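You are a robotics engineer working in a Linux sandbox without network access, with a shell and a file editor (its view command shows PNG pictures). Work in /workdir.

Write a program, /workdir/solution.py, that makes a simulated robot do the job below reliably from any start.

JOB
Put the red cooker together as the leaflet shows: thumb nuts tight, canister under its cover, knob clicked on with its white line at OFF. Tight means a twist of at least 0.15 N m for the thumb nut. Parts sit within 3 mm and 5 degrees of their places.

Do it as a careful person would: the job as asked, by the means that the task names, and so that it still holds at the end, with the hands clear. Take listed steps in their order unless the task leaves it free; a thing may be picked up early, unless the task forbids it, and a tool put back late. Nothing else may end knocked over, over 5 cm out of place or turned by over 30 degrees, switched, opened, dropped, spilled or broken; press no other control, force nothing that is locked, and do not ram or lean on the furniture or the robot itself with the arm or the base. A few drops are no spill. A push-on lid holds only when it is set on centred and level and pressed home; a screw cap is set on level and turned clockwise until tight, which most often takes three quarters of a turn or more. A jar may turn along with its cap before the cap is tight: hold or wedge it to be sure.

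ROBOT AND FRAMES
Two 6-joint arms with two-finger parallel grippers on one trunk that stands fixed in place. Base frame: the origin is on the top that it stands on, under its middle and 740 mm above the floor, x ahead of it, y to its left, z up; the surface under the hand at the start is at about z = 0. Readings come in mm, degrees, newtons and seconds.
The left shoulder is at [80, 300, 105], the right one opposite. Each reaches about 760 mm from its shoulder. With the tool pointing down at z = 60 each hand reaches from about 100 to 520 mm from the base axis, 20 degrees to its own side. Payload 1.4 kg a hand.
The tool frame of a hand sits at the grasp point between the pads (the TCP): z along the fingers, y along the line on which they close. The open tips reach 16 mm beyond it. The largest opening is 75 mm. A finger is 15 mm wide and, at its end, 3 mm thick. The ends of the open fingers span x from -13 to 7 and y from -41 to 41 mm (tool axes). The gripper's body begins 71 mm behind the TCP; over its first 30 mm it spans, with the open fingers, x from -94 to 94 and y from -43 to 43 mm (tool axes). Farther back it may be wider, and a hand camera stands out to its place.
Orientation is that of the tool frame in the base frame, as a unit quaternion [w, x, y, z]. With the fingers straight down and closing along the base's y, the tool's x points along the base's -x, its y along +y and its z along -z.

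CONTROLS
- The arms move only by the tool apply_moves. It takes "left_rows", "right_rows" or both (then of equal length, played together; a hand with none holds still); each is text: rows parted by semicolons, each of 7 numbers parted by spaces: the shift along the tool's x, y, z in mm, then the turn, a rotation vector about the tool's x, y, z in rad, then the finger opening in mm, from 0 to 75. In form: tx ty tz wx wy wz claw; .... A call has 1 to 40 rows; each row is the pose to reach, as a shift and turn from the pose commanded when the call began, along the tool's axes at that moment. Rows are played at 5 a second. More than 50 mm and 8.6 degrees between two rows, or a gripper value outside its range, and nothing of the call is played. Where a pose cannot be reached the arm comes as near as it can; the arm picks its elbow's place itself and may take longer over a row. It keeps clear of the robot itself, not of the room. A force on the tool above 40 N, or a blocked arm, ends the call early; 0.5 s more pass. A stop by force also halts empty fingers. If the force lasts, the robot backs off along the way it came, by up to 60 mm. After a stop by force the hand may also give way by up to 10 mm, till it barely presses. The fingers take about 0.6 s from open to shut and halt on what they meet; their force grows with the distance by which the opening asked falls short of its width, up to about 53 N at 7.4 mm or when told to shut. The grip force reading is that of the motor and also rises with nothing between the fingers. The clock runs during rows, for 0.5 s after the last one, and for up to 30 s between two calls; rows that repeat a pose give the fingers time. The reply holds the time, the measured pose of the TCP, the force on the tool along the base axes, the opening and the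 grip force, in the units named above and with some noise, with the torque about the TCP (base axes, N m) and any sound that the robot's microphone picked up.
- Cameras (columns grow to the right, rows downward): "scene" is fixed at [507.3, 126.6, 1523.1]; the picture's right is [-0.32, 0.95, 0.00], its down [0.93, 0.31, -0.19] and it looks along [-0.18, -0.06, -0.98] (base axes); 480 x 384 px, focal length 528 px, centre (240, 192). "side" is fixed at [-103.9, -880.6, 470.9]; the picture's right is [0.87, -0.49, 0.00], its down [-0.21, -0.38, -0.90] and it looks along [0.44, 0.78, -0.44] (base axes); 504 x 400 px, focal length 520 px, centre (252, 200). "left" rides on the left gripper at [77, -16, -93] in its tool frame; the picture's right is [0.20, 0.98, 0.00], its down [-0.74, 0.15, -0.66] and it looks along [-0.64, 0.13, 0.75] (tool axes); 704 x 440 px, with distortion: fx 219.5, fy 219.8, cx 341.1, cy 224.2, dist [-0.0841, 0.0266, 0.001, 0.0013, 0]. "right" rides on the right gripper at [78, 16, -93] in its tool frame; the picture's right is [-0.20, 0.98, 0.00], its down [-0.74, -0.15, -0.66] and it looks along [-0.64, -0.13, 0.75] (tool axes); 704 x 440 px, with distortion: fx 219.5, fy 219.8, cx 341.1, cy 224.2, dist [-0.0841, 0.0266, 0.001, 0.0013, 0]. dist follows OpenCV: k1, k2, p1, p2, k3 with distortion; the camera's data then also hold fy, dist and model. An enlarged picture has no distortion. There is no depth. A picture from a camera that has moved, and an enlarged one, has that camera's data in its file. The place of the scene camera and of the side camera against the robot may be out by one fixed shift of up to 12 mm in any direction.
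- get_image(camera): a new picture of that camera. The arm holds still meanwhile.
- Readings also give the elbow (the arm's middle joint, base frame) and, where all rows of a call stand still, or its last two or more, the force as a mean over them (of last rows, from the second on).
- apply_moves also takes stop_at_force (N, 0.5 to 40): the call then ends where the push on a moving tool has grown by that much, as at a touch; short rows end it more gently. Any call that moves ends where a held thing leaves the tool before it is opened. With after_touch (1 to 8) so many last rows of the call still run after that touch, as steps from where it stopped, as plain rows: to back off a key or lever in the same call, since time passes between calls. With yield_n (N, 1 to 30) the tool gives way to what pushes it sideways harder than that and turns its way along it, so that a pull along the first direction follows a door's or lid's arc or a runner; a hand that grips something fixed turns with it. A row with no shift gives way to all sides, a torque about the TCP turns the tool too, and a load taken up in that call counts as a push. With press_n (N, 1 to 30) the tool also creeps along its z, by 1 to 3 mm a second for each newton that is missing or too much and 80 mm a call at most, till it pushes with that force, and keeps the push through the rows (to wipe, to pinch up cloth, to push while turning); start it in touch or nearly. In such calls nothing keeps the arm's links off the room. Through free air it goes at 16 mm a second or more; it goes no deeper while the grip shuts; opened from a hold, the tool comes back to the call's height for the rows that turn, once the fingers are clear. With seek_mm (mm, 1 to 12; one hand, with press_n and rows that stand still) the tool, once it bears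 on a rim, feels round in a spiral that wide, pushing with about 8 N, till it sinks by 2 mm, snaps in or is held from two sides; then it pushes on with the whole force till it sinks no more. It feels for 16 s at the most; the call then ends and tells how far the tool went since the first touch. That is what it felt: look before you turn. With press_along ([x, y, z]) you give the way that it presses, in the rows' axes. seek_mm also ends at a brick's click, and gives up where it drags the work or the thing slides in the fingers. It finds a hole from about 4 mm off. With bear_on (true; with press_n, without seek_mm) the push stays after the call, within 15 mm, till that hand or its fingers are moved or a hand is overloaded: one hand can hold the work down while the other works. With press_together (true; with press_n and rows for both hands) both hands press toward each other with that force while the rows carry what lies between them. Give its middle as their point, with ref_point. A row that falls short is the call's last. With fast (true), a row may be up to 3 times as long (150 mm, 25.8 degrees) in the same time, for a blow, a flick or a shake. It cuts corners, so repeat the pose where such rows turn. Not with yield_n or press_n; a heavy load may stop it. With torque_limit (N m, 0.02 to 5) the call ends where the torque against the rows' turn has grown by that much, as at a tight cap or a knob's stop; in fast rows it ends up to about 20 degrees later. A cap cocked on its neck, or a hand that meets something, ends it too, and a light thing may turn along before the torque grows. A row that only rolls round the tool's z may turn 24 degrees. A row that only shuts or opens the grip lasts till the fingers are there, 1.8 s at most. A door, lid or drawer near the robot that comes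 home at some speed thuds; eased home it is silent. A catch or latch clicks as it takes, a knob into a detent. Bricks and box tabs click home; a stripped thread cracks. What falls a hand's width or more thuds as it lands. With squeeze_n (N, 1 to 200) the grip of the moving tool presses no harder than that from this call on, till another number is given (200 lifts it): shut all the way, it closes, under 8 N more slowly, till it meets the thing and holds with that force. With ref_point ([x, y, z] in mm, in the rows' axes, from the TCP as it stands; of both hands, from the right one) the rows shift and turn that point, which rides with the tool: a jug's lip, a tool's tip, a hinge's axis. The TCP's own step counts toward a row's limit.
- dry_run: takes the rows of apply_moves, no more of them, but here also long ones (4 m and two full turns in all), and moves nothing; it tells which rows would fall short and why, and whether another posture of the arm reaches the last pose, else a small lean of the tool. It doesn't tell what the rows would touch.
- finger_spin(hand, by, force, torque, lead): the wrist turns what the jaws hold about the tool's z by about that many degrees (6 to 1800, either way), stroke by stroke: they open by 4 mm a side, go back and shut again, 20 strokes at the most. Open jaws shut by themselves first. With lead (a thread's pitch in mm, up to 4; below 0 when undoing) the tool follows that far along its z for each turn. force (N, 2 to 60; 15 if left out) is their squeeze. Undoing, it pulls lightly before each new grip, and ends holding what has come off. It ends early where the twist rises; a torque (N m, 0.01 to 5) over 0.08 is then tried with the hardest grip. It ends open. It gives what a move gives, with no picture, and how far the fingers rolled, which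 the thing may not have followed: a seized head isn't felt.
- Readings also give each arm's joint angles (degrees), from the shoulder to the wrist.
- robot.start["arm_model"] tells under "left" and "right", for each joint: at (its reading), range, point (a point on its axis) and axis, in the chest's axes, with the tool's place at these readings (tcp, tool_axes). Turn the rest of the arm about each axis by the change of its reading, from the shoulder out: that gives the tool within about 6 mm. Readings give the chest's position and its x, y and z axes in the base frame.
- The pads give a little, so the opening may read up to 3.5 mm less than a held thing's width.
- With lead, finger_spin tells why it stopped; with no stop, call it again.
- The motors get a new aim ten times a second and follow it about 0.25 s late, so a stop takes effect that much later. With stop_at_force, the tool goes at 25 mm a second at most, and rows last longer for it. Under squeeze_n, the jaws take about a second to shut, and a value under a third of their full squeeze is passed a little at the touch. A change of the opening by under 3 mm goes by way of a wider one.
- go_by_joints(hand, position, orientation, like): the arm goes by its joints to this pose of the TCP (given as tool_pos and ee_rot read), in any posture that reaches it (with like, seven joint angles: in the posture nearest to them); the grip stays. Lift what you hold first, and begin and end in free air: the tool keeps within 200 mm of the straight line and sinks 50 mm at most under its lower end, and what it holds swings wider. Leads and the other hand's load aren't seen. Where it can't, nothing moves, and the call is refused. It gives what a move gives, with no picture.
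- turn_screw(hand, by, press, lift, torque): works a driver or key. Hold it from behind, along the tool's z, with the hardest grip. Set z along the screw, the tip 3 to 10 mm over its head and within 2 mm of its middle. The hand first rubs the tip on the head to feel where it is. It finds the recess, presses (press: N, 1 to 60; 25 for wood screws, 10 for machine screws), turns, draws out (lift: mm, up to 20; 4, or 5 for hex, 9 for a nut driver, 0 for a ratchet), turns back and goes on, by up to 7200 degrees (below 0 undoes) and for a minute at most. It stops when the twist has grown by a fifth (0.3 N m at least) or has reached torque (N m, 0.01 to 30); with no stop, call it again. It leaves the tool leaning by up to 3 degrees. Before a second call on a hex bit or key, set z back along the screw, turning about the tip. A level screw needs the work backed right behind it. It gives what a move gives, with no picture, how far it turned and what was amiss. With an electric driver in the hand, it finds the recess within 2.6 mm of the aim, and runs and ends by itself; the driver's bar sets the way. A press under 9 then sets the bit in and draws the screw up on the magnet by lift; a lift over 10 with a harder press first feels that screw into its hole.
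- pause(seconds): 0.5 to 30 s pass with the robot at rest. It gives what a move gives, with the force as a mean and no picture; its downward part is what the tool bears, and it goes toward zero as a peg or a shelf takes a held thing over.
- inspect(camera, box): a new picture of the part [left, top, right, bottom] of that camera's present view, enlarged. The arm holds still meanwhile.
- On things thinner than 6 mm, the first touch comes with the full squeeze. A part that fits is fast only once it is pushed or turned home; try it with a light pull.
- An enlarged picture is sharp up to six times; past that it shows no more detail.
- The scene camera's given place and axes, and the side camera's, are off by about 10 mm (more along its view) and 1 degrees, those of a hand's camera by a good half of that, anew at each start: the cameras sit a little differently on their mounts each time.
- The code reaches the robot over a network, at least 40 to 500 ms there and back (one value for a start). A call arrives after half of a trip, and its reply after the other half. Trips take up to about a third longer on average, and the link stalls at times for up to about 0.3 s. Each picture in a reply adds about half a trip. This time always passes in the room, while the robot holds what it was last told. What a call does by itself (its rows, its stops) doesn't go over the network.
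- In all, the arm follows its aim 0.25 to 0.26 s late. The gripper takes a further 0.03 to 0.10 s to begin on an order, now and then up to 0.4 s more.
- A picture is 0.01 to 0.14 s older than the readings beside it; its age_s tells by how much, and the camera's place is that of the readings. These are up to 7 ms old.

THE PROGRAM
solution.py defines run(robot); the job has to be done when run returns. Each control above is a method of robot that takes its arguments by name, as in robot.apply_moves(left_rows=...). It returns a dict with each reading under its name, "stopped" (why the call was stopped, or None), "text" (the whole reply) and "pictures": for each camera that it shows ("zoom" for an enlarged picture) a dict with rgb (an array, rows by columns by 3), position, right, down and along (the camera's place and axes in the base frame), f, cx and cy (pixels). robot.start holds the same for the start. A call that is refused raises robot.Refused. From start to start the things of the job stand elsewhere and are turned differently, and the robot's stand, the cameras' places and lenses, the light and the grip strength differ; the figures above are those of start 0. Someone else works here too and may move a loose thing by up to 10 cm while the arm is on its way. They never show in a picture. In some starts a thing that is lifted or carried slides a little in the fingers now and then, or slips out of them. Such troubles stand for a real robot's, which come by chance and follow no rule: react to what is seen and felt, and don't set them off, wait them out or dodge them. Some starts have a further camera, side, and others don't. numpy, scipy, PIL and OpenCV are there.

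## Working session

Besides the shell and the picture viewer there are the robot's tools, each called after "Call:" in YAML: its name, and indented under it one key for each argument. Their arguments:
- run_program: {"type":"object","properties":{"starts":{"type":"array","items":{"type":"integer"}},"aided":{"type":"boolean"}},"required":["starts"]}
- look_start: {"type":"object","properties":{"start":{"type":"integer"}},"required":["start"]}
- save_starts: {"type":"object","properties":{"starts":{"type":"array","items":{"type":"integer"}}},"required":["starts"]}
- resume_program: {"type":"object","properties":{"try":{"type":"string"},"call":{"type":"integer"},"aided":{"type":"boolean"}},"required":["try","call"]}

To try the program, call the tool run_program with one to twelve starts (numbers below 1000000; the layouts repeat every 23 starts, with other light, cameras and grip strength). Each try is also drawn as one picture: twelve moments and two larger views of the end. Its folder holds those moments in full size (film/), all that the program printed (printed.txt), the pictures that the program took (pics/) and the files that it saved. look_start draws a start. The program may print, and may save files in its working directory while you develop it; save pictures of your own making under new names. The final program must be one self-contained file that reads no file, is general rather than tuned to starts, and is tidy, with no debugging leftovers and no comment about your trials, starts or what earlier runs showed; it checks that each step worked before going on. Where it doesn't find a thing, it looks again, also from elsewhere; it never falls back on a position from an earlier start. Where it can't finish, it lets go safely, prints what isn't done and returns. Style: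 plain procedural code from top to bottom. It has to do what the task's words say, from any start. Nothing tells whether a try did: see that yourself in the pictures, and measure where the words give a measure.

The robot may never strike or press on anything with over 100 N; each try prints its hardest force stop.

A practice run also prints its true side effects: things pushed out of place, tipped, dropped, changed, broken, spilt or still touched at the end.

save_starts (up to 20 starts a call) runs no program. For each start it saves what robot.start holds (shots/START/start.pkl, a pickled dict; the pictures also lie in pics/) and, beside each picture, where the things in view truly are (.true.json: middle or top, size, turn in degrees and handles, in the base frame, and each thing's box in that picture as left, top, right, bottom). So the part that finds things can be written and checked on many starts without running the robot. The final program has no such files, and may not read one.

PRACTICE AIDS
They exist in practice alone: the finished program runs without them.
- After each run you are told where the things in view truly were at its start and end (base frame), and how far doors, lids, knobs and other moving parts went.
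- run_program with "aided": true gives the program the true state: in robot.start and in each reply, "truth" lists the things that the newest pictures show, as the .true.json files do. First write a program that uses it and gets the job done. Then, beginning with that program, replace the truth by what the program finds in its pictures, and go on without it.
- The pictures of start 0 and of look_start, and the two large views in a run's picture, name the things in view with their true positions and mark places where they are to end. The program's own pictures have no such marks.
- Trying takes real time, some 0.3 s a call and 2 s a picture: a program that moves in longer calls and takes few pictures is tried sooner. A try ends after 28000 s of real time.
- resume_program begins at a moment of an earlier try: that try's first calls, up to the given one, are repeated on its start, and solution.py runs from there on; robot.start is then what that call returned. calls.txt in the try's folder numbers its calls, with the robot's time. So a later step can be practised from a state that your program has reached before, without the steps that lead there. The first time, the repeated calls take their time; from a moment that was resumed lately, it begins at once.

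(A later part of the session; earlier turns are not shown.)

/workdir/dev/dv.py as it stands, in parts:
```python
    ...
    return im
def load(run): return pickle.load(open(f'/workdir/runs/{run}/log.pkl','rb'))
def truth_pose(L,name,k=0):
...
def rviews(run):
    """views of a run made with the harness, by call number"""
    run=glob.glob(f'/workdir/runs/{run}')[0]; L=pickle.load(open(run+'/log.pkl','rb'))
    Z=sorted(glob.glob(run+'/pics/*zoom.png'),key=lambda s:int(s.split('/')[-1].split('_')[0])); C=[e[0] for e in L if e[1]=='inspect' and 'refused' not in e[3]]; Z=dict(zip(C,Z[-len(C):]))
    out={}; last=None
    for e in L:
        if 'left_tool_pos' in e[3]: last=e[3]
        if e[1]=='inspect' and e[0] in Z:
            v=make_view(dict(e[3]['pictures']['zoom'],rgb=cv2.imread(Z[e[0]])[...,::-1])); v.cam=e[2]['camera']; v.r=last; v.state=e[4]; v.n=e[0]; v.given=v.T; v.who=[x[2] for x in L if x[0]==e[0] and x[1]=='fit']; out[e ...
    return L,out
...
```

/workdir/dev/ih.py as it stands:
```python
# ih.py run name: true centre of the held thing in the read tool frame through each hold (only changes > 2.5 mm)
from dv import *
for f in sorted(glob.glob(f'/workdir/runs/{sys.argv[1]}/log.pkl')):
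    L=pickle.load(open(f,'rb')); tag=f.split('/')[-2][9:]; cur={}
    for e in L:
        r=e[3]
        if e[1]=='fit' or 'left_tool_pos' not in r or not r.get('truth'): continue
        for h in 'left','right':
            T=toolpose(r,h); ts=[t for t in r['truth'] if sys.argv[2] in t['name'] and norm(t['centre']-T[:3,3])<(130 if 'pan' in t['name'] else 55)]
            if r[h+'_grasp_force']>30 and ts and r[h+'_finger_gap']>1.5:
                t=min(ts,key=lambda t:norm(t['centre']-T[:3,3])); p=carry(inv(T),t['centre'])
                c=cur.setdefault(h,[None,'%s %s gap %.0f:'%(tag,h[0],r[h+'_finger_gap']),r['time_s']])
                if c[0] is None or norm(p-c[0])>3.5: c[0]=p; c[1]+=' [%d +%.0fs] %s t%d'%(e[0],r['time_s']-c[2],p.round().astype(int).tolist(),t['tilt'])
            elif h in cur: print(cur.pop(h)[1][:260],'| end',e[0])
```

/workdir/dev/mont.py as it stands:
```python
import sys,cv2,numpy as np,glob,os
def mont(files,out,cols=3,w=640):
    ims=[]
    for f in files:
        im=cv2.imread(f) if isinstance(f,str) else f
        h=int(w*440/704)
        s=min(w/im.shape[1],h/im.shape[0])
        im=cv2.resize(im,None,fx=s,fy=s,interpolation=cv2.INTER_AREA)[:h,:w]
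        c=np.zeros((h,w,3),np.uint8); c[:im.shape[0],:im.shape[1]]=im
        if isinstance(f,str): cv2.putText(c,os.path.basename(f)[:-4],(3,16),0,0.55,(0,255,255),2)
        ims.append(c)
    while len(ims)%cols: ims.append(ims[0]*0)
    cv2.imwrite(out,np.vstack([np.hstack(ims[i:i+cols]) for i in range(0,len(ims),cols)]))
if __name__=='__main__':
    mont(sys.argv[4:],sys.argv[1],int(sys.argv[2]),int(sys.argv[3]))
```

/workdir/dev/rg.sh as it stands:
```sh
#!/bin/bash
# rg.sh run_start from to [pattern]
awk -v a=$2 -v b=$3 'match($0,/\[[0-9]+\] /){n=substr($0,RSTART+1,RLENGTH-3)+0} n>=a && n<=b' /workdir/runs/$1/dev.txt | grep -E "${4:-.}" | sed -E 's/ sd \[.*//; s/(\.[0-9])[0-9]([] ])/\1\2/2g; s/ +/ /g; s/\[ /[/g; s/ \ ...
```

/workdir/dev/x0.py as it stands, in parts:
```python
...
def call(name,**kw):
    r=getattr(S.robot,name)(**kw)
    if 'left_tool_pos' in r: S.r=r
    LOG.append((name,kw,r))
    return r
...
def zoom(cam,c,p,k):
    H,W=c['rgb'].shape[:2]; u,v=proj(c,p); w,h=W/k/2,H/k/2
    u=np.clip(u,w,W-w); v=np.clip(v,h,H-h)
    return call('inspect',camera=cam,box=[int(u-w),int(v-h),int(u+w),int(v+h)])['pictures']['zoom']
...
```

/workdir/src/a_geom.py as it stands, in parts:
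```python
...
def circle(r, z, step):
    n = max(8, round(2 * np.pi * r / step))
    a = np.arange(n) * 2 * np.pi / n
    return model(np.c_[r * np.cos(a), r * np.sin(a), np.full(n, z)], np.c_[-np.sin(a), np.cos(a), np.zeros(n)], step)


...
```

```bash
cd /workdir && dev/rg.sh 023_start30 509 553 | cut -c1-190; cd dev && python3 ov.py 3 640 '023_start30:526,529,533,538,538p,543'
```

```text
[509] sits 0.59 d [-1.2 1.4 -1.2] a [0.0 -0.0 -0.]
[509] sits 0.67 d [-2.9 0.6 -1.4] a [-5.5 -5.7 0.3]
[509] off_seat [1.89 -1.1 0.0] [-1.0 -1.5 -1.2 0.0 -0.0 -0.] [([398.0, 274.0, 97.0], -21.0, 0)]
[509] TRUE [([397.0, 226.0, 42.0], -92.0, 0, {}), ([398.0, 274.0, 97.0], -21.0, 0, {})]
[509] PLAN pot prong left cost 0.7 from [250.11 -77.9 4.0] tilt 0 to [396.8 208.5 63.] seated True lean 10 w 56.0 t=1385 cpu=216
[511] look_at 0.70 d [1.8 -3.6 8.2] a [0.7 -0.3 -0.0]
[515] look_at 0.76 d [0.6 0.8 -0.1] a [-0.7 0.0 0.2]
[518] sink left 0.0 [0.1, -0.3, 2.5] [0.43 0.1]
[519] gap 0 -> 55.2 58.9
[521] look_in_hand 0.68 d [0.3 -1.1 0.1] a [1.5 0.0 -0.2]
[521] look_in_hand 0.67 d [-0.1 -1.4 -0.0] a [1.2 0.0 0.0]
[523] look_at_cooker 0.55 d [2.1 1.8 -2.7] a [1.1 0.3 0.1]
[524] look_in_hand 0.58 d [-11.8 0.5 0.0] a [-24.5 0.2 0.3]
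[524] look_in_hand 0.44 d [0.0 -0.0 -0.0] a [-0.3 -0.0 -0.1]
[524] look_at_seat 0.89 d [0.8 -1.8 0.0] a [-0. -0. 0.]
[527] look_at_cooker 0.57 d [1.2 1.4 1.2] a [-0.4 0.3 0.5]
[528] look_in_hand 0.63 d [-7. -0.5 -0.5] a [-13.9 -0.0 0.2]
[528] look_in_hand 0.40 d [-1.3 0.4 -0.] a [-0.6 0.0 -0.2]
[528] look_at_seat 0.65 d [0.5 -0.2 0.0] a [-0. -0. 0.]
[532] swoop [-0.62 0.1 -0.4 0.0 -0.0 -0.0]
[536] sink left -0.3 [0.3, 0.7, 1.8] [0.18 -1.1]
[537] look_at_cooker 0.59 d [-0.8 -0.0 0.8] a [-0.2 -0.2 -0.0]
[538] look_in_hand 0.67 d [-0.7 1. -0.1] a [-0.1 -0.0 0.1]
[538] look_in_hand 0.66 d [0.0 0.2 -0.0] a [-0.0 -0.0 0.]
[538] off_seat [1.05 -3.3 0.3] [0.4 1.0 -3.5 0.3 0.2 0.] [([400.0, 208.0, 89.0], -92.0, 39)]
[539] gap 63.0 -> 63.3 0.0
[542] look_at_cooker 0.54 d [-2.4 -0.1 -0.0] a [-0.2 -0.5 -0.4]
[543] sits 0.04 d [0.1 -0.7 0.1] a [-0.0 0.0 0.0]
[543] sits 0.16 d [-0.5 -4.1 21.5] a [-1.2 -1.8 -1.3]
[543] SETBACK the pot prong does not sit in its place
Setback: the pot prong does not sit in its place.
[545] gap 71.3 -> 71.4 0.1
[548] follow_cooker 0.57 d [0.3 -0.2 -0.4] a [-0.2 0.5 -0.2]
[548] follow_cooker 0.57 d [0.3 -0.2 -0.4] a [-0.3 0.4 19.7]
[549] SEARCH None | missing []
[550] SEARCH None | missing []
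[550] off_seat [3.12 21.7 2.6] [4.0 -0.6 20.7 -1.0 -1.9 -1.3] [([417.0, 208.0, 75.0], -92.0, 69)]
[550] PLAN pot prong left cost 3.6 from [398.43 209.4 83.7] tilt 0 to [398.4 209.4 63.] seated True lean 35 w 56.0 t=1453 cpu=230
[552] look_at_cooker 0.56 d [-1. 2.9 0.0] a [0.9 -0.4 -0.9]
[553] look_at 0.35 d [-2.6 -3.1 9.3] a [0.4 1.2 1.6]
[553] SETBACK the pot prong is not where it was
Setback: the pot prong is not where it was.
no 526
no 529
no 533
```

```bash
cd /workdir/dev && python3 ov.py 3 640 '023_start30:521,524,528,538,538p,543p'; python3 ih.py '023_start*' prong | cut -c1-220
```

```text
23 r gap 55: [558 +0s] [8, 4, 24] t0 [561 +9s] [7, 6, 29] t0 [579 +37s] [9, 7, 26] t27 | end 591
23 r gap 55: [663 +0s] [3, 4, 26] t0 [666 +10s] [8, 3, 26] t1 | end 694
23 l gap 5: [752 +0s] [9, 0, 20] t1 [755 +8s] [15, -4, 16] t1 | end 773
23 r gap 55: [831 +0s] [6, 4, 25] t0 [834 +8s] [3, 7, 31] t0 [896 +107s] [4, 5, 27] t2 [938 +173s] [5, 6, 31] t1 [957 +203s] [4, 5, 27] t2 [962 +210s] [4, 7, 30] t0 [995 +265s] [3, 5, 27] t6 [1000 +272s] [6, 6, 30] t3 [1
23 r gap 5: [1079 +0s] [-6, 7, 25] t0 [1082 +12s] [2, 4, 25] t3 [1266 +313s] [-6, -1, 24] t2 | end 1277
23 r gap 6: [1330 +0s] [14, 2, 19] t0 [1333 +12s] [21, 6, 19] t1 [1346 +33s] [19, 6, 16] t1 [1349 +37s] [21, 6, 20] t3 [1389 +103s] [20, 5, 16] t1 [1395 +111s] [22, 5, 20] t2 [1402 +124s] [22, 6, 17] t2 [1422 +154s] [22,
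23 l gap 55: [1599 +0s] [2, -4, 26] t0 [1602 +8s] [-5, 0, 26] t2 [1613 +27s] [-5, 1, 19] t1 [1614 +29s] [-10, 2, 15] t19 [1615 +30s] [-14, 1, 14] t41 [1616 +31s] [-17, 2, 11] t52 [1620 +37s] [-21, 1, 10] t64 [1634 +59s] 
23 l gap 55: [1820 +0s] [6, 1, 22] t1 [1823 +8s] [9, -2, 17] t1 | end 1841
23 l gap 55: [1852 +0s] [-13, -1, 24] t90 [1855 +10s] [-10, 2, 29] t1 | end 1874
23 r gap 55: [1944 +0s] [3, 5, 26] t0 [1947 +8s] [8, 4, 27] t3 | end 1964
25 r gap 55: [561 +0s] [8, 2, 24] t0 [564 +8s] [7, 1, 29] t1 [573 +20s] [9, 3, 27] t31 | end 583
25 r gap 56: [618 +0s] [0, 2, 27] t0 [621 +8s] [3, -1, 27] t1 | end 638
25 r gap 6: [654 +0s] [-6, -1, 21] t1 [683 +45s] [-6, 1, 18] t1 [686 +48s] [-6, 0, 22] t2 [697 +65s] [-6, 0, 18] t2 [701 +69s] [-6, -1, 23] t2 [711 +84s] [-5, 0, 19] t2 [717 +91s] [-6, -1, 23] t2 [752 +144s] [-5, 0, 18] 
25 r gap 55: [874 +0s] [6, 4, 24] t0 [880 +13s] [7, 3, 28] t1 [889 +28s] [6, 3, 23] t3 [892 +31s] [10, 3, 25] t5 [895 +36s] [13, 2, 22] t22 [915 +67s] [10, 4, 23] t21 [922 +75s] [14, 2, 23] t17 [977 +152s] [11, 4, 25] t1
25 l gap 55: [1153 +0s] [14, -14, 19] t1 [1156 +8s] [-3, -7, 26] t2 [1161 +12s] [0, -5, 24] t3 [1164 +16s] [5, -5, 17] t28 [1170 +27s] [7, -5, 14] t38 [1173 +31s] [8, -5, 9] t49 [1188 +52s] [9, -5, 6] t42 [1193 +57s] [8,
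30 l gap 55: [519 +0s] [-8, -4, 30] t0 [522 +9s] [1, -2, 25] t1 [525 +13s] [-1, -2, 20] t24 | end 539
30 l gap 55: [609 +0s] [-9, -4, 27] t0 [612 +10s] [-5, 1, 20] t1 | end 629
30 l gap 5: [692 +0s] [-11, -6, 22] t0 [695 +10s] [-15, 1, 16] t3 | end 713
30 l gap 5: [728 +0s] [13, 2, 17] t0 | end 749
30 l gap 5: [784 +0s] [-10, -6, 23] t0 [787 +10s] [-15, 1, 17] t3 | end 805
30 l gap 55: [819 +0s] [-2, 2, 24] t0 [822 +8s] [0, -1, 25] t3 [833 +26s] [-2, -2, 21] t1 [836 +31s] [0, -3, 25] t0 [847 +50s] [-2, -1, 18] t0 [852 +56s] [0, -2, 25] t0 [862 +73s] [-1, -2, 21] t1 [863 +75s] [-2, -1, 18] 
```

View /workdir/tmp/a.png

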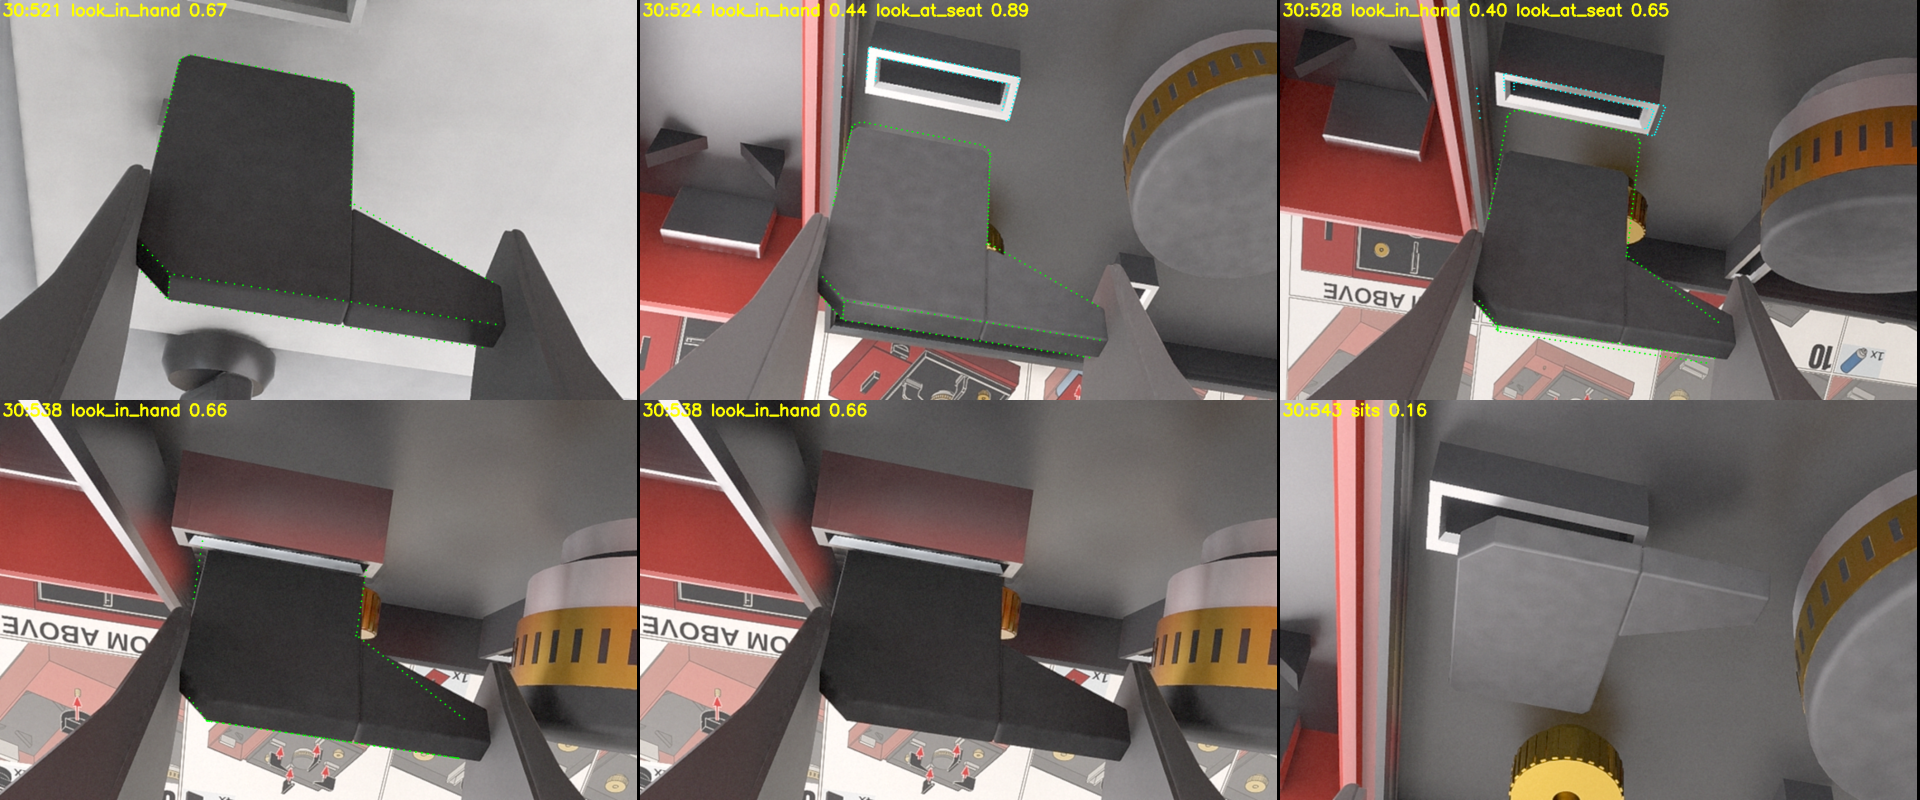

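```bash
cd /workdir && dev/rg.sh 023_start25 642 712 | cut -c1-150; echo;  dev/rg.sh 023_start23 819 880 | cut -c1-150
```

```text
[642] sits 0.63 d [-0.5 -0.1 0.4] a [0.3 0.0 0.5]
[642] sits 0.66 d [0.3 -0.1 0.6] a [1.5 -0.0 0.4]
[642] off_seat [0.74 0.4 0.6] [0.1 -0.5 0.4 0.3 0.0 0.5] [([342.0, 3.0, 89.0], -88.0, 0)]
[642] TRUE [([341.0, 22.0, 42.0], -89.0, 0, {}), ([222.0, -187.0, 34.0], 180.0, 0, {}), ([277.0, 88.0, 75.0], -179.0, 70, {}), ([342.0, 3.0, 89.0], -8
[642] PLAN pot prong right cost 3.2 from [223.38 -187.0 4.1] tilt 0 to [275.8 66.2 63.] seated True lean 15 w 5.9 t=1509 cpu=284
[644] look_at 0.83 d [4.0 -1.7 0.1] a [0.9 1.1 0.5]
[648] look_at 0.72 d [0.2 1.4 0.6] a [-0.7 0.7 -0.2]
[653] sink left -0.5 [-0.8, -0.3, 2.4] [0.32 0.3]
[654] gap 0 -> 5.5 49.9
[656] look_in_hand 0.63 d [-1.6 -0.4 0.0] a [-0.4 -2.1 0.1]
[656] look_in_hand 0.59 d [-0.4 -0.3 -0.1] a [-0.2 0. 0.2]
[658] look_at_cooker 0.48 d [0.2 1.7 0.2] a [-0.1 -0. -0.1]
[659] look_in_hand 0.26 d [-0.2 0.1 0.2] a [-0.4 -1.2 0.1]
[659] look_in_hand 0.25 d [-0.1 -0.2 -0.0] a [-0.5 0.0 0.2]
[659] look_at_seat 0.44 d [0.0 -0.0 0.] a [0. -0. -0.]
[662] look_at_cooker 0.50 d [0.1 -0.0 0.4] a [0.1 0.0 -0.0]
[663] look_in_hand 0.30 d [-0.9 0.0 0.0] a [-0.0 -2.0 0.0]
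[663] look_in_hand 0.27 d [0.0 -0.3 0.4] a [-0.4 -0.3 0.2]
[663] look_at_seat 0.45 d [0.0 -0.0 -0.] a [-0. -0. 0.]
[668] swoop [-1.17 2.4 -0.5 -0.5 -0.3 0.2]
[669] sink left 18.2 [-0.9, 1.5, 19.9] [1.02 2.7]
[670] look_at_cooker 0.53 d [0.6 -1.5 -2.5] a [0.3 -0.3 -0.1]
[671] look_in_hand 0.42 d [-4.2 0.4 -0.9] a [-0.2 -4.0 -0.7]
[671] look_in_hand 0.37 d [-0.2 -0.3 -0.0] a [-0.3 0.0 0.1]
[671] off_seat [4.78 18.9 2.1] [-0.8 -5.4 18.2 -1.5 1.3 -0.1] [([271.0, 73.0, 110.0], -179.0, 1), ([277.0, 91.0, 76.0], -180.0, 76)]
[676] look_at_cooker 0.49 d [-0. -0.3 0.5] a [-0.0 -0.0 -0.0]
[677] look_in_hand 0.37 d [-4.0 -0.0 -1.0] a [-0.2 -4.9 -1.0]
[677] look_in_hand 0.32 d [0.1 -0.3 0.4] a [-0.4 -0.3 0.2]
[677] look_at_seat 0.35 d [0.2 0.1 -0.] a [0. -0. -0.]
[682] swoop [-0.73 1.5 -1.2 -0.3 -0.2 0.1]
[683] sink left 17.8 [-1.7, 0.3, 21.9] [-0.03 0.5]
[684] look_at_cooker 0.52 d [0.4 -1.8 -4.2] a [0.5 -0.2 -0.1]
[685] look_in_hand 0.44 d [-4.3 0.1 -0.5] a [-0.0 -3.8 -0.4]
[685] look_in_hand 0.38 d [0.1 -0.3 0.5] a [-0.3 -0.4 0.1]
[685] off_seat [3.98 21.0 3.3] [4.5 -2.9 19.5 -1.1 -3.1 -0.3] [([270.0, 70.0, 111.0], -179.0, 1), ([278.0, 92.0, 74.0], -180.0, 72)]
[690] look_at_cooker 0.51 d [-0.0 0.4 -0.0] a [-0.0 0.0 -0.]
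[691] look_in_hand 0.29 d [-0.5 0.2 0.2] a [-0.2 -0.9 -0.1]
[691] look_in_hand 0.28 d [-0.0 0.1 0.0] a [-0.1 0.0 -0.0]
[691] look_at_seat 0.60 d [-0.0 0.0 -0.] a [0. -0. 0.]
[696] swoop [-0.94 1.0 -1.3 0. -0.0 -0.0]
[697] sink left 18.6 [-0.1, 0.7, 20.6] [0.21 0.8]
[698] look_at_cooker 0.50 d [1.1 -1.3 -3.2] a [0.3 -0.2 -0.0]
[699] look_in_hand 0.40 d [-0.6 -0.0 0.6] a [0.1 -0.9 -0.0]
[699] look_in_hand 0.38 d [0.0 -0.0 0.1] a [0.0 -0.0 -0.0]
[699] off_seat [3.12 20.7 1.3] [-2.7 -2.5 20.3 -1.0 0.8 0.0] [([275.0, 70.0, 112.0], -178.0, 2), ([278.0, 92.0, 74.0], -180.0, 72)]
[704] look_at_cooker 0.50 d [-0.1 0.2 0.2] a [-0.0 0.0 0.0]
[705] look_in_hand 0.28 d [0.1 0.2 0.3] a [0.0 -0.5 0.0]
[705] look_in_hand 0.27 d [0.1 0.0 0.1] a [-0.0 -0.0 -0.0]
[705] look_at_seat 0.51 d [-0. -0.0 -0.] a [-0. -0. 0.]
[710] swoop [-1.06 0.5 -0.8 -0.4 -0.3 0.3]
[711] sink left 18.7 [-1.1, 0.6, 19.9] [0.4 0.5]
[712] look_at_cooker 0.50 d [1.0 -1.5 -3.2] a [0.3 -0.2 -0.1]

[819] identify 0.35 d [1.7 14.9 0.3] a [-0.1 -0.0 1.2]
[819] identify 0.27 d [9.0 -8.1 0.2] a [0.1 -0.4 89.2]
[819] identify 0.36 d [6.9 -6.0 0.2] a [0.3 -0.0 0.2]
[819] SEARCH None | missing ['pot prong']
[819] PLAN pot prong right cost 4.1 from [278.86 -185.7 3.9] tilt 0 to [322.3 90.7 63.] seated True lean 20 w 56.0 t=2018 cpu=447
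[822] look_at 0.76 d [-4.1 0.2 1.6] a [-1.3 -0.3 0.4]
[826] look_at 0.58 d [-0.5 -0.9 0.6] a [0.4 0.1 1.0]
[830] sink left -0.7 [-0.8, 0.3, 2.0] [0.71 -1.2]
[831] gap 0 -> 55.2 53.0
[833] look_in_hand 0.64 d [-1.0 1.1 -0.6] a [0.7 -0.1 -1.3]
[833] look_in_hand 0.59 d [-0.2 0.1 -0.1] a [0.1 -0.2 -0.3]
[835] look_at_cooker 0.55 d [1.5 -1.0 -0.3] a [-0.5 0.1 -0.6]
[836] look_in_hand 0.58 d [-0.8 -13.8 1.0] a [28.1 -0.6 0.1]
[836] look_in_hand 0.48 d [-0.1 0.0 -0.1] a [0.1 -0.0 -0.1]
[836] look_at_seat 0.24 d [-0.0 -0.0 -0.] a [0. -0. 0.]
[840] look_at_cooker 0.58 d [0.6 -0.3 1.1] a [-0.2 -0.0 -0.1]
[841] look_in_hand 0.52 d [-0.2 2.0 -2.1] a [1.9 -0.5 -0.8]
[841] look_in_hand 0.45 d [-0.3 0.2 -0.1] a [-0.1 -0.1 -0.1]
[841] look_at_seat 0.24 d [-0.0 -0.1 -0.] a [0. -0. 0.]
[846] swoop [-0.71 2.0 -0.5 -0.3 -0.1 -0.2]
[848] sink left 17.5 [0.4, 0.9, 14.1] [-2.28 0.9]
[849] look_at_cooker 0.59 d [-1.1 0.8 -2.7] a [0.2 -0.1 0.1]
[850] look_in_hand 0.49 d [-0.1 -15.5 2.8] a [26.7 0.0 -0.1]
[850] look_in_hand 0.46 d [-0.0 -0.1 -0.1] a [0.5 0.0 0.2]
[850] off_seat [2.13 18.4 0.2] [1.9 -1.0 18.4 -0.1 -0.0 0.1] [([317.0, 87.0, 109.0], 177.0, 2), ([318.0, 92.0, 80.0], 179.0, 90)]
[854] look_at_cooker 0.56 d [0.3 0.4 -0.1] a [-0.0 0. 0.0]
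[855] look_in_hand 0.50 d [0.1 -3.2 1.0] a [2.3 -0.0 0.1]
[855] look_in_hand 0.48 d [-0.0 0.0 -0.1] a [0.2 -0.0 0.2]
[855] look_at_seat 0.22 d [-0.1 -0.2 -0.0] a [0. 0. 0.]
[857] swoop [-0.32 0.0 -0.8 0.1 -0.3 -0.1]
[858] sink left 18.4 [1.4, 2.0, 9.1] [0.16 -0.3]
[859] look_at_cooker 0.59 d [-0.6 0.3 -1.8] a [0.2 -0.1 0.0]
[860] look_in_hand 0.51 d [-2.8 -20.0 5.0] a [26.4 0.0 -0.2]
[860] look_in_hand 0.42 d [-0.0 0.1 -0.1] a [0.3 0.0 0.2]
[860] off_seat [0.75 19.0 0.9] [-0.4 -1.1 18.7 -0.8 0.5 -0.0] [([319.0, 86.0, 109.0], 176.0, 3), ([318.0, 92.0, 80.0], 178.0, 90)]
[863] look_at_cooker 0.55 d [-0.5 0.3 -1.0] a [0.0 -0.0 0.1]
[864] look_in_hand 0.51 d [-0.6 -14.4 2.2] a [26.3 -0.2 0.7]
[864] look_in_hand 0.48 d [-0.0 -0.1 -0.0] a [0.3 0.0 0.1]
[864] look_at_seat 0.21 d [-0.1 -0.1 -0.] a [0. 0. 0.]
[869] swoop [-0.39 -0.8 -1.0 0.0 -0.2 -0.0]
[870] sink left 18.3 [1.7, 1.1, 15.8] [0.01 0.2]
[871] look_at_cooker 0.58 d [-0.2 0.1 -2.1] a [0.3 -0.0 0.0]
[872] look_in_hand 0.47 d [-1.0 -18.3 4.2] a [26.4 -0.0 0.0]
[872] look_in_hand 0.38 d [0.1 -0.1 -0.0] a [0.4 0.0 0.1]
[872] off_seat [3.11 18.7 0.6] [-3.0 -1.2 18.6 -0.6 0.1 0.0] [([321.0, 87.0, 109.0], 177.0, 2), ([318.0, 92.0, 80.0], 178.0, 90)]
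[877] look_at_cooker 0.59 d [-1.5 1.5 0.9] a [-0.0 0.0 0.1]
[878] look_in_hand 0.51 d [0.4 -14.9 5.9] a [25.8 -0.1 1.0]
[878] look_in_hand 0.44 d [-0.0 -0.0 -0.0] a [0.3 0. 0.2]
[878] look_at_seat 0.21 d [-0.2 -0.6 -0.0] a [0. 0. 0.]
```

```bash
cd /workdir && dev/rg.sh 023_start28 515 575 | cut -c1-150; cd dev; python3 ih.py 023_start28 cap; python3 ov.py 3 600 '023_start28:528,531,541,562,570'
```

```text
[515] sits 0.90 d [-0.0 0.5 0.0] a [-0.0 -0.2 0.]
[515] sits 0.90 d [-0.0 0.5 0.0] a [-0.0 -0.2 0.0]
[515] off_seat [0.61 0.1 0.2] [-0.4 0.4 0.0 -0.0 -0.2 0.] [([311.0, 16.0, 88.0], -87.0, 0)]
[515] TRUE [([357.0, 21.0, 42.0], 7.0, 0, {}), ([311.0, 16.0, 88.0], -87.0, 0, {})]
[515] PLAN burner cap left cost 0.0 from [233.73 394.2 3.5] tilt 0 to [315.9 14.0 86.5] seated True lean 10 w 58 t=1379 cpu=216
[517] look_at 0.79 d [-8.8 -1.6 -0.7] a [1.0 0.1 -0.3]
[517] look_at 0.79 d [-0.0 0.0 -0.0] a [0.5 -0.0 -0.0]
[519] look_at 0.69 d [-0.5 -0.4 -0.0] a [0.7 -0.3 -0.0]
[519] look_at 0.68 d [-0.1 0.0 0.0] a [1.0 -0.2 -0.0]
[521] sink left -0.1 [-1.0, 1.8, 1.8] [0.17 -0.4]
[522] gap 0 -> 56.2 54.9
[524] look_in_hand 0.66 d [0.0 -0.1 0.1] a [0.6 -0.1 -0.0]
[524] look_in_hand 0.66 d [-0.0 -0.0 0.4] a [0.3 -0.2 -0.]
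[526] look_at_cooker 0.68 d [0.8 1.2 0.7] a [-0.5 -0.2 0.0]
[527] look_in_hand 0.54 d [-0.2 0.5 0.8] a [0.9 0.1 0.]
[527] look_in_hand 0.52 d [-0.0 0.0 0.4] a [0.1 -0.3 -0.]
[527] look_at_seat 0.87 d [-0.1 0.3 -0.] a [0. -0. -0.]
[530] look_at_cooker 0.68 d [0.2 -0.3 0.6] a [-0.0 -0.1 0.0]
[531] look_in_hand 0.58 d [-0.0 0.0 0.2] a [0.3 -0.0 0.]
[531] look_in_hand 0.58 d [-0.0 0.1 0.5] a [0.3 -0.3 0.]
[531] look_at_seat 0.88 d [-0.1 0.4 -0.0] a [0. -0. -0.]
[536] swoop [-0.06 -0.2 0.3 0.1 0.1 0.1]
[538] sink left 5.5 [2.9, -3.0, 13.9] [-1.55 1.7]
[539] look_at_cooker 0.68 d [-1.4 -1.3 -1.9] a [0.1 0.2 -0.1]
[540] look_in_hand 0.49 d [-1.3 -3.7 -20.3] a [-1.8 -6.6 -0.0]
[540] look_in_hand 0.43 d [-0.0 0.1 0.4] a [0.3 -0.2 0.]
[540] off_seat [3.29 5.5 0.3] [-1.7 2.7 5.3 -0.2 -0.2 0.0] [([311.0, 19.0, 103.0], 80.0, 0)]
[544] look_at_cooker 0.68 d [-1.2 -1.3 -0.5] a [-0. 0.1 -0.2]
[545] look_in_hand 0.56 d [0.3 -0.2 -0.1] a [0.0 -0.3 -0.0]
[545] look_in_hand 0.55 d [0.0 -0. 0.4] a [0.3 -0.2 0.]
[545] look_at_seat 0.89 d [-0.1 0.4 -0.] a [0. -0. 0.]
[550] swoop [-0.35 -0.1 -1.3 -0.0 -0.1 0.0]
[554] sink left 2.6 [2.9, -3.8, 8.7] [-0.37 0.4]
[555] look_at_cooker 0.67 d [-0.0 -0.3 -0.8] a [0.0 0.2 0.1]
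[556] look_in_hand 0.70 d [2.8 -2.2 -16.6] a [-0.9 -13.7 -0.0]
[556] look_in_hand 0.42 d [-0.0 0.1 0.3] a [0.4 -0.0 0.]
[556] off_seat [1.74 -8.1 14.4] [3.1 1.2 -15.1 -0.6 -14.4 -0.2] [([311.0, 17.0, 99.0], 79.0, 0)]
[560] look_at_cooker 0.67 d [1.8 0.7 -0.3] a [-0.3 0.3 0.2]
[561] look_in_hand 0.48 d [-5.3 8.5 -27.2] a [1.4 9.1 -0.2]
[561] look_in_hand 0.08 d [0.5 0.7 -0.2] a [-0.1 -0.0 -0.]
[561] look_at_seat 0.84 d [0.0 0.4 -0.0] a [0. -0. -0.]
[566] swoop [-29.89 -2.4 1.3 0.9 -7.0 -0.0]
[566] SETBACK the pose is out of reach
Setback: the pose is out of reach.
[570] look_in_hand 0.05 d [-8.2 -18.2 -3.4] a [0.5 21.4 -0.4]
[570] look_in_hand 0.01 d [-0.0 -0.1 -0.0] a [-0.0 0.0 0.]
[570] SETBACK the burner cap does not lie in the fingers as it should
Setback: the burner cap does not lie in the fingers as it should.
[574] look_in_hand 0.10 d [26. -6.1 1.5] a [0.7 -21.9 0.3]
[574] look_in_hand 0.01 d [-0.0 -0.0 -0.0] a [0.0 -0.0 -0.]
[574] SETBACK the burner cap does not lie in the fingers as it should
Setback: the burner cap does not lie in the fingers as it should.
28 l gap 56: [522 +0s] [-5, 3, 12] t0 [525 +9s] [-2, -8, 14] t1 [569 +94s] [-3, 4, 14] t11 [573 +102s] [1, 5, 13] t11 [577 +112s] [-7, 1, 15] t10 [581 +121s] [-8, -5, 13] t8 [585 +135s] [3, 3, 13] t10 [592 +148s] [4, -1, 12] t6 [593 +154s] [-6, 4, 14] t11 [597 | end 605
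no 528
no 541
no 562
```

```bash
cd /workdir/dev && cat > ov2.py <<'E'
import sys,pickle,cv2,glob,numpy as np
from mont import mont
# ov2.py cols width run:call.k ... (k-th fit of that call, p = plain)
ims=[]
for spec in sys.argv[3:]:
    run,calls=spec.split(':'); run=glob.glob(f'/workdir/runs/{run}')[0]
    L=pickle.load(open(run+'/log.pkl','rb'))
    Z=sorted(glob.glob(run+'/pics/*zoom.png'),key=lambda s:int(s.split('/')[-1].split('_')[0])); C=[e[0] for e in L if e[1]=='inspect' and 'refused' not in e[3]]; Z=dict(zip(C,Z[-len(C):]))
    for n in calls.split(','):
        n,k=n.split('.'); n=int(n)
        im=cv2.resize((255*(cv2.imread(Z[n])/255.)**.7).astype(np.uint8),None,fx=2,fy=2,interpolation=cv2.INTER_CUBIC)
        fits=[e for e in L if e[0]==n and e[1]=='fit']; fits=[] if k=='p' else [fits[int(c)] for c in k]
        for e,c in zip(fits,((0,255,0),(255,0,255),(0,255,255))):
            for p in e[3]['px']: cv2.circle(im,tuple(np.round(((p+.5)*2-.5)*4).astype(int).tolist()),7,c,-1,cv2.LINE_AA,2)
        cv2.putText(im,'%s:%d '%(run.split('start')[-1],n)+' '.join('%s %.2f'%(e[2],e[3]['score']) for e in fits),(5,34),0,1.2,(0,255,255),3); ims.append(im)
mont(ims,'/workdir/tmp/a.png',int(sys.argv[1]),int(sys.argv[2]))
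E
python3 ov2.py 3 600 '023_start28:540.01,556.01,556.p'
```

```text
(no output)
```

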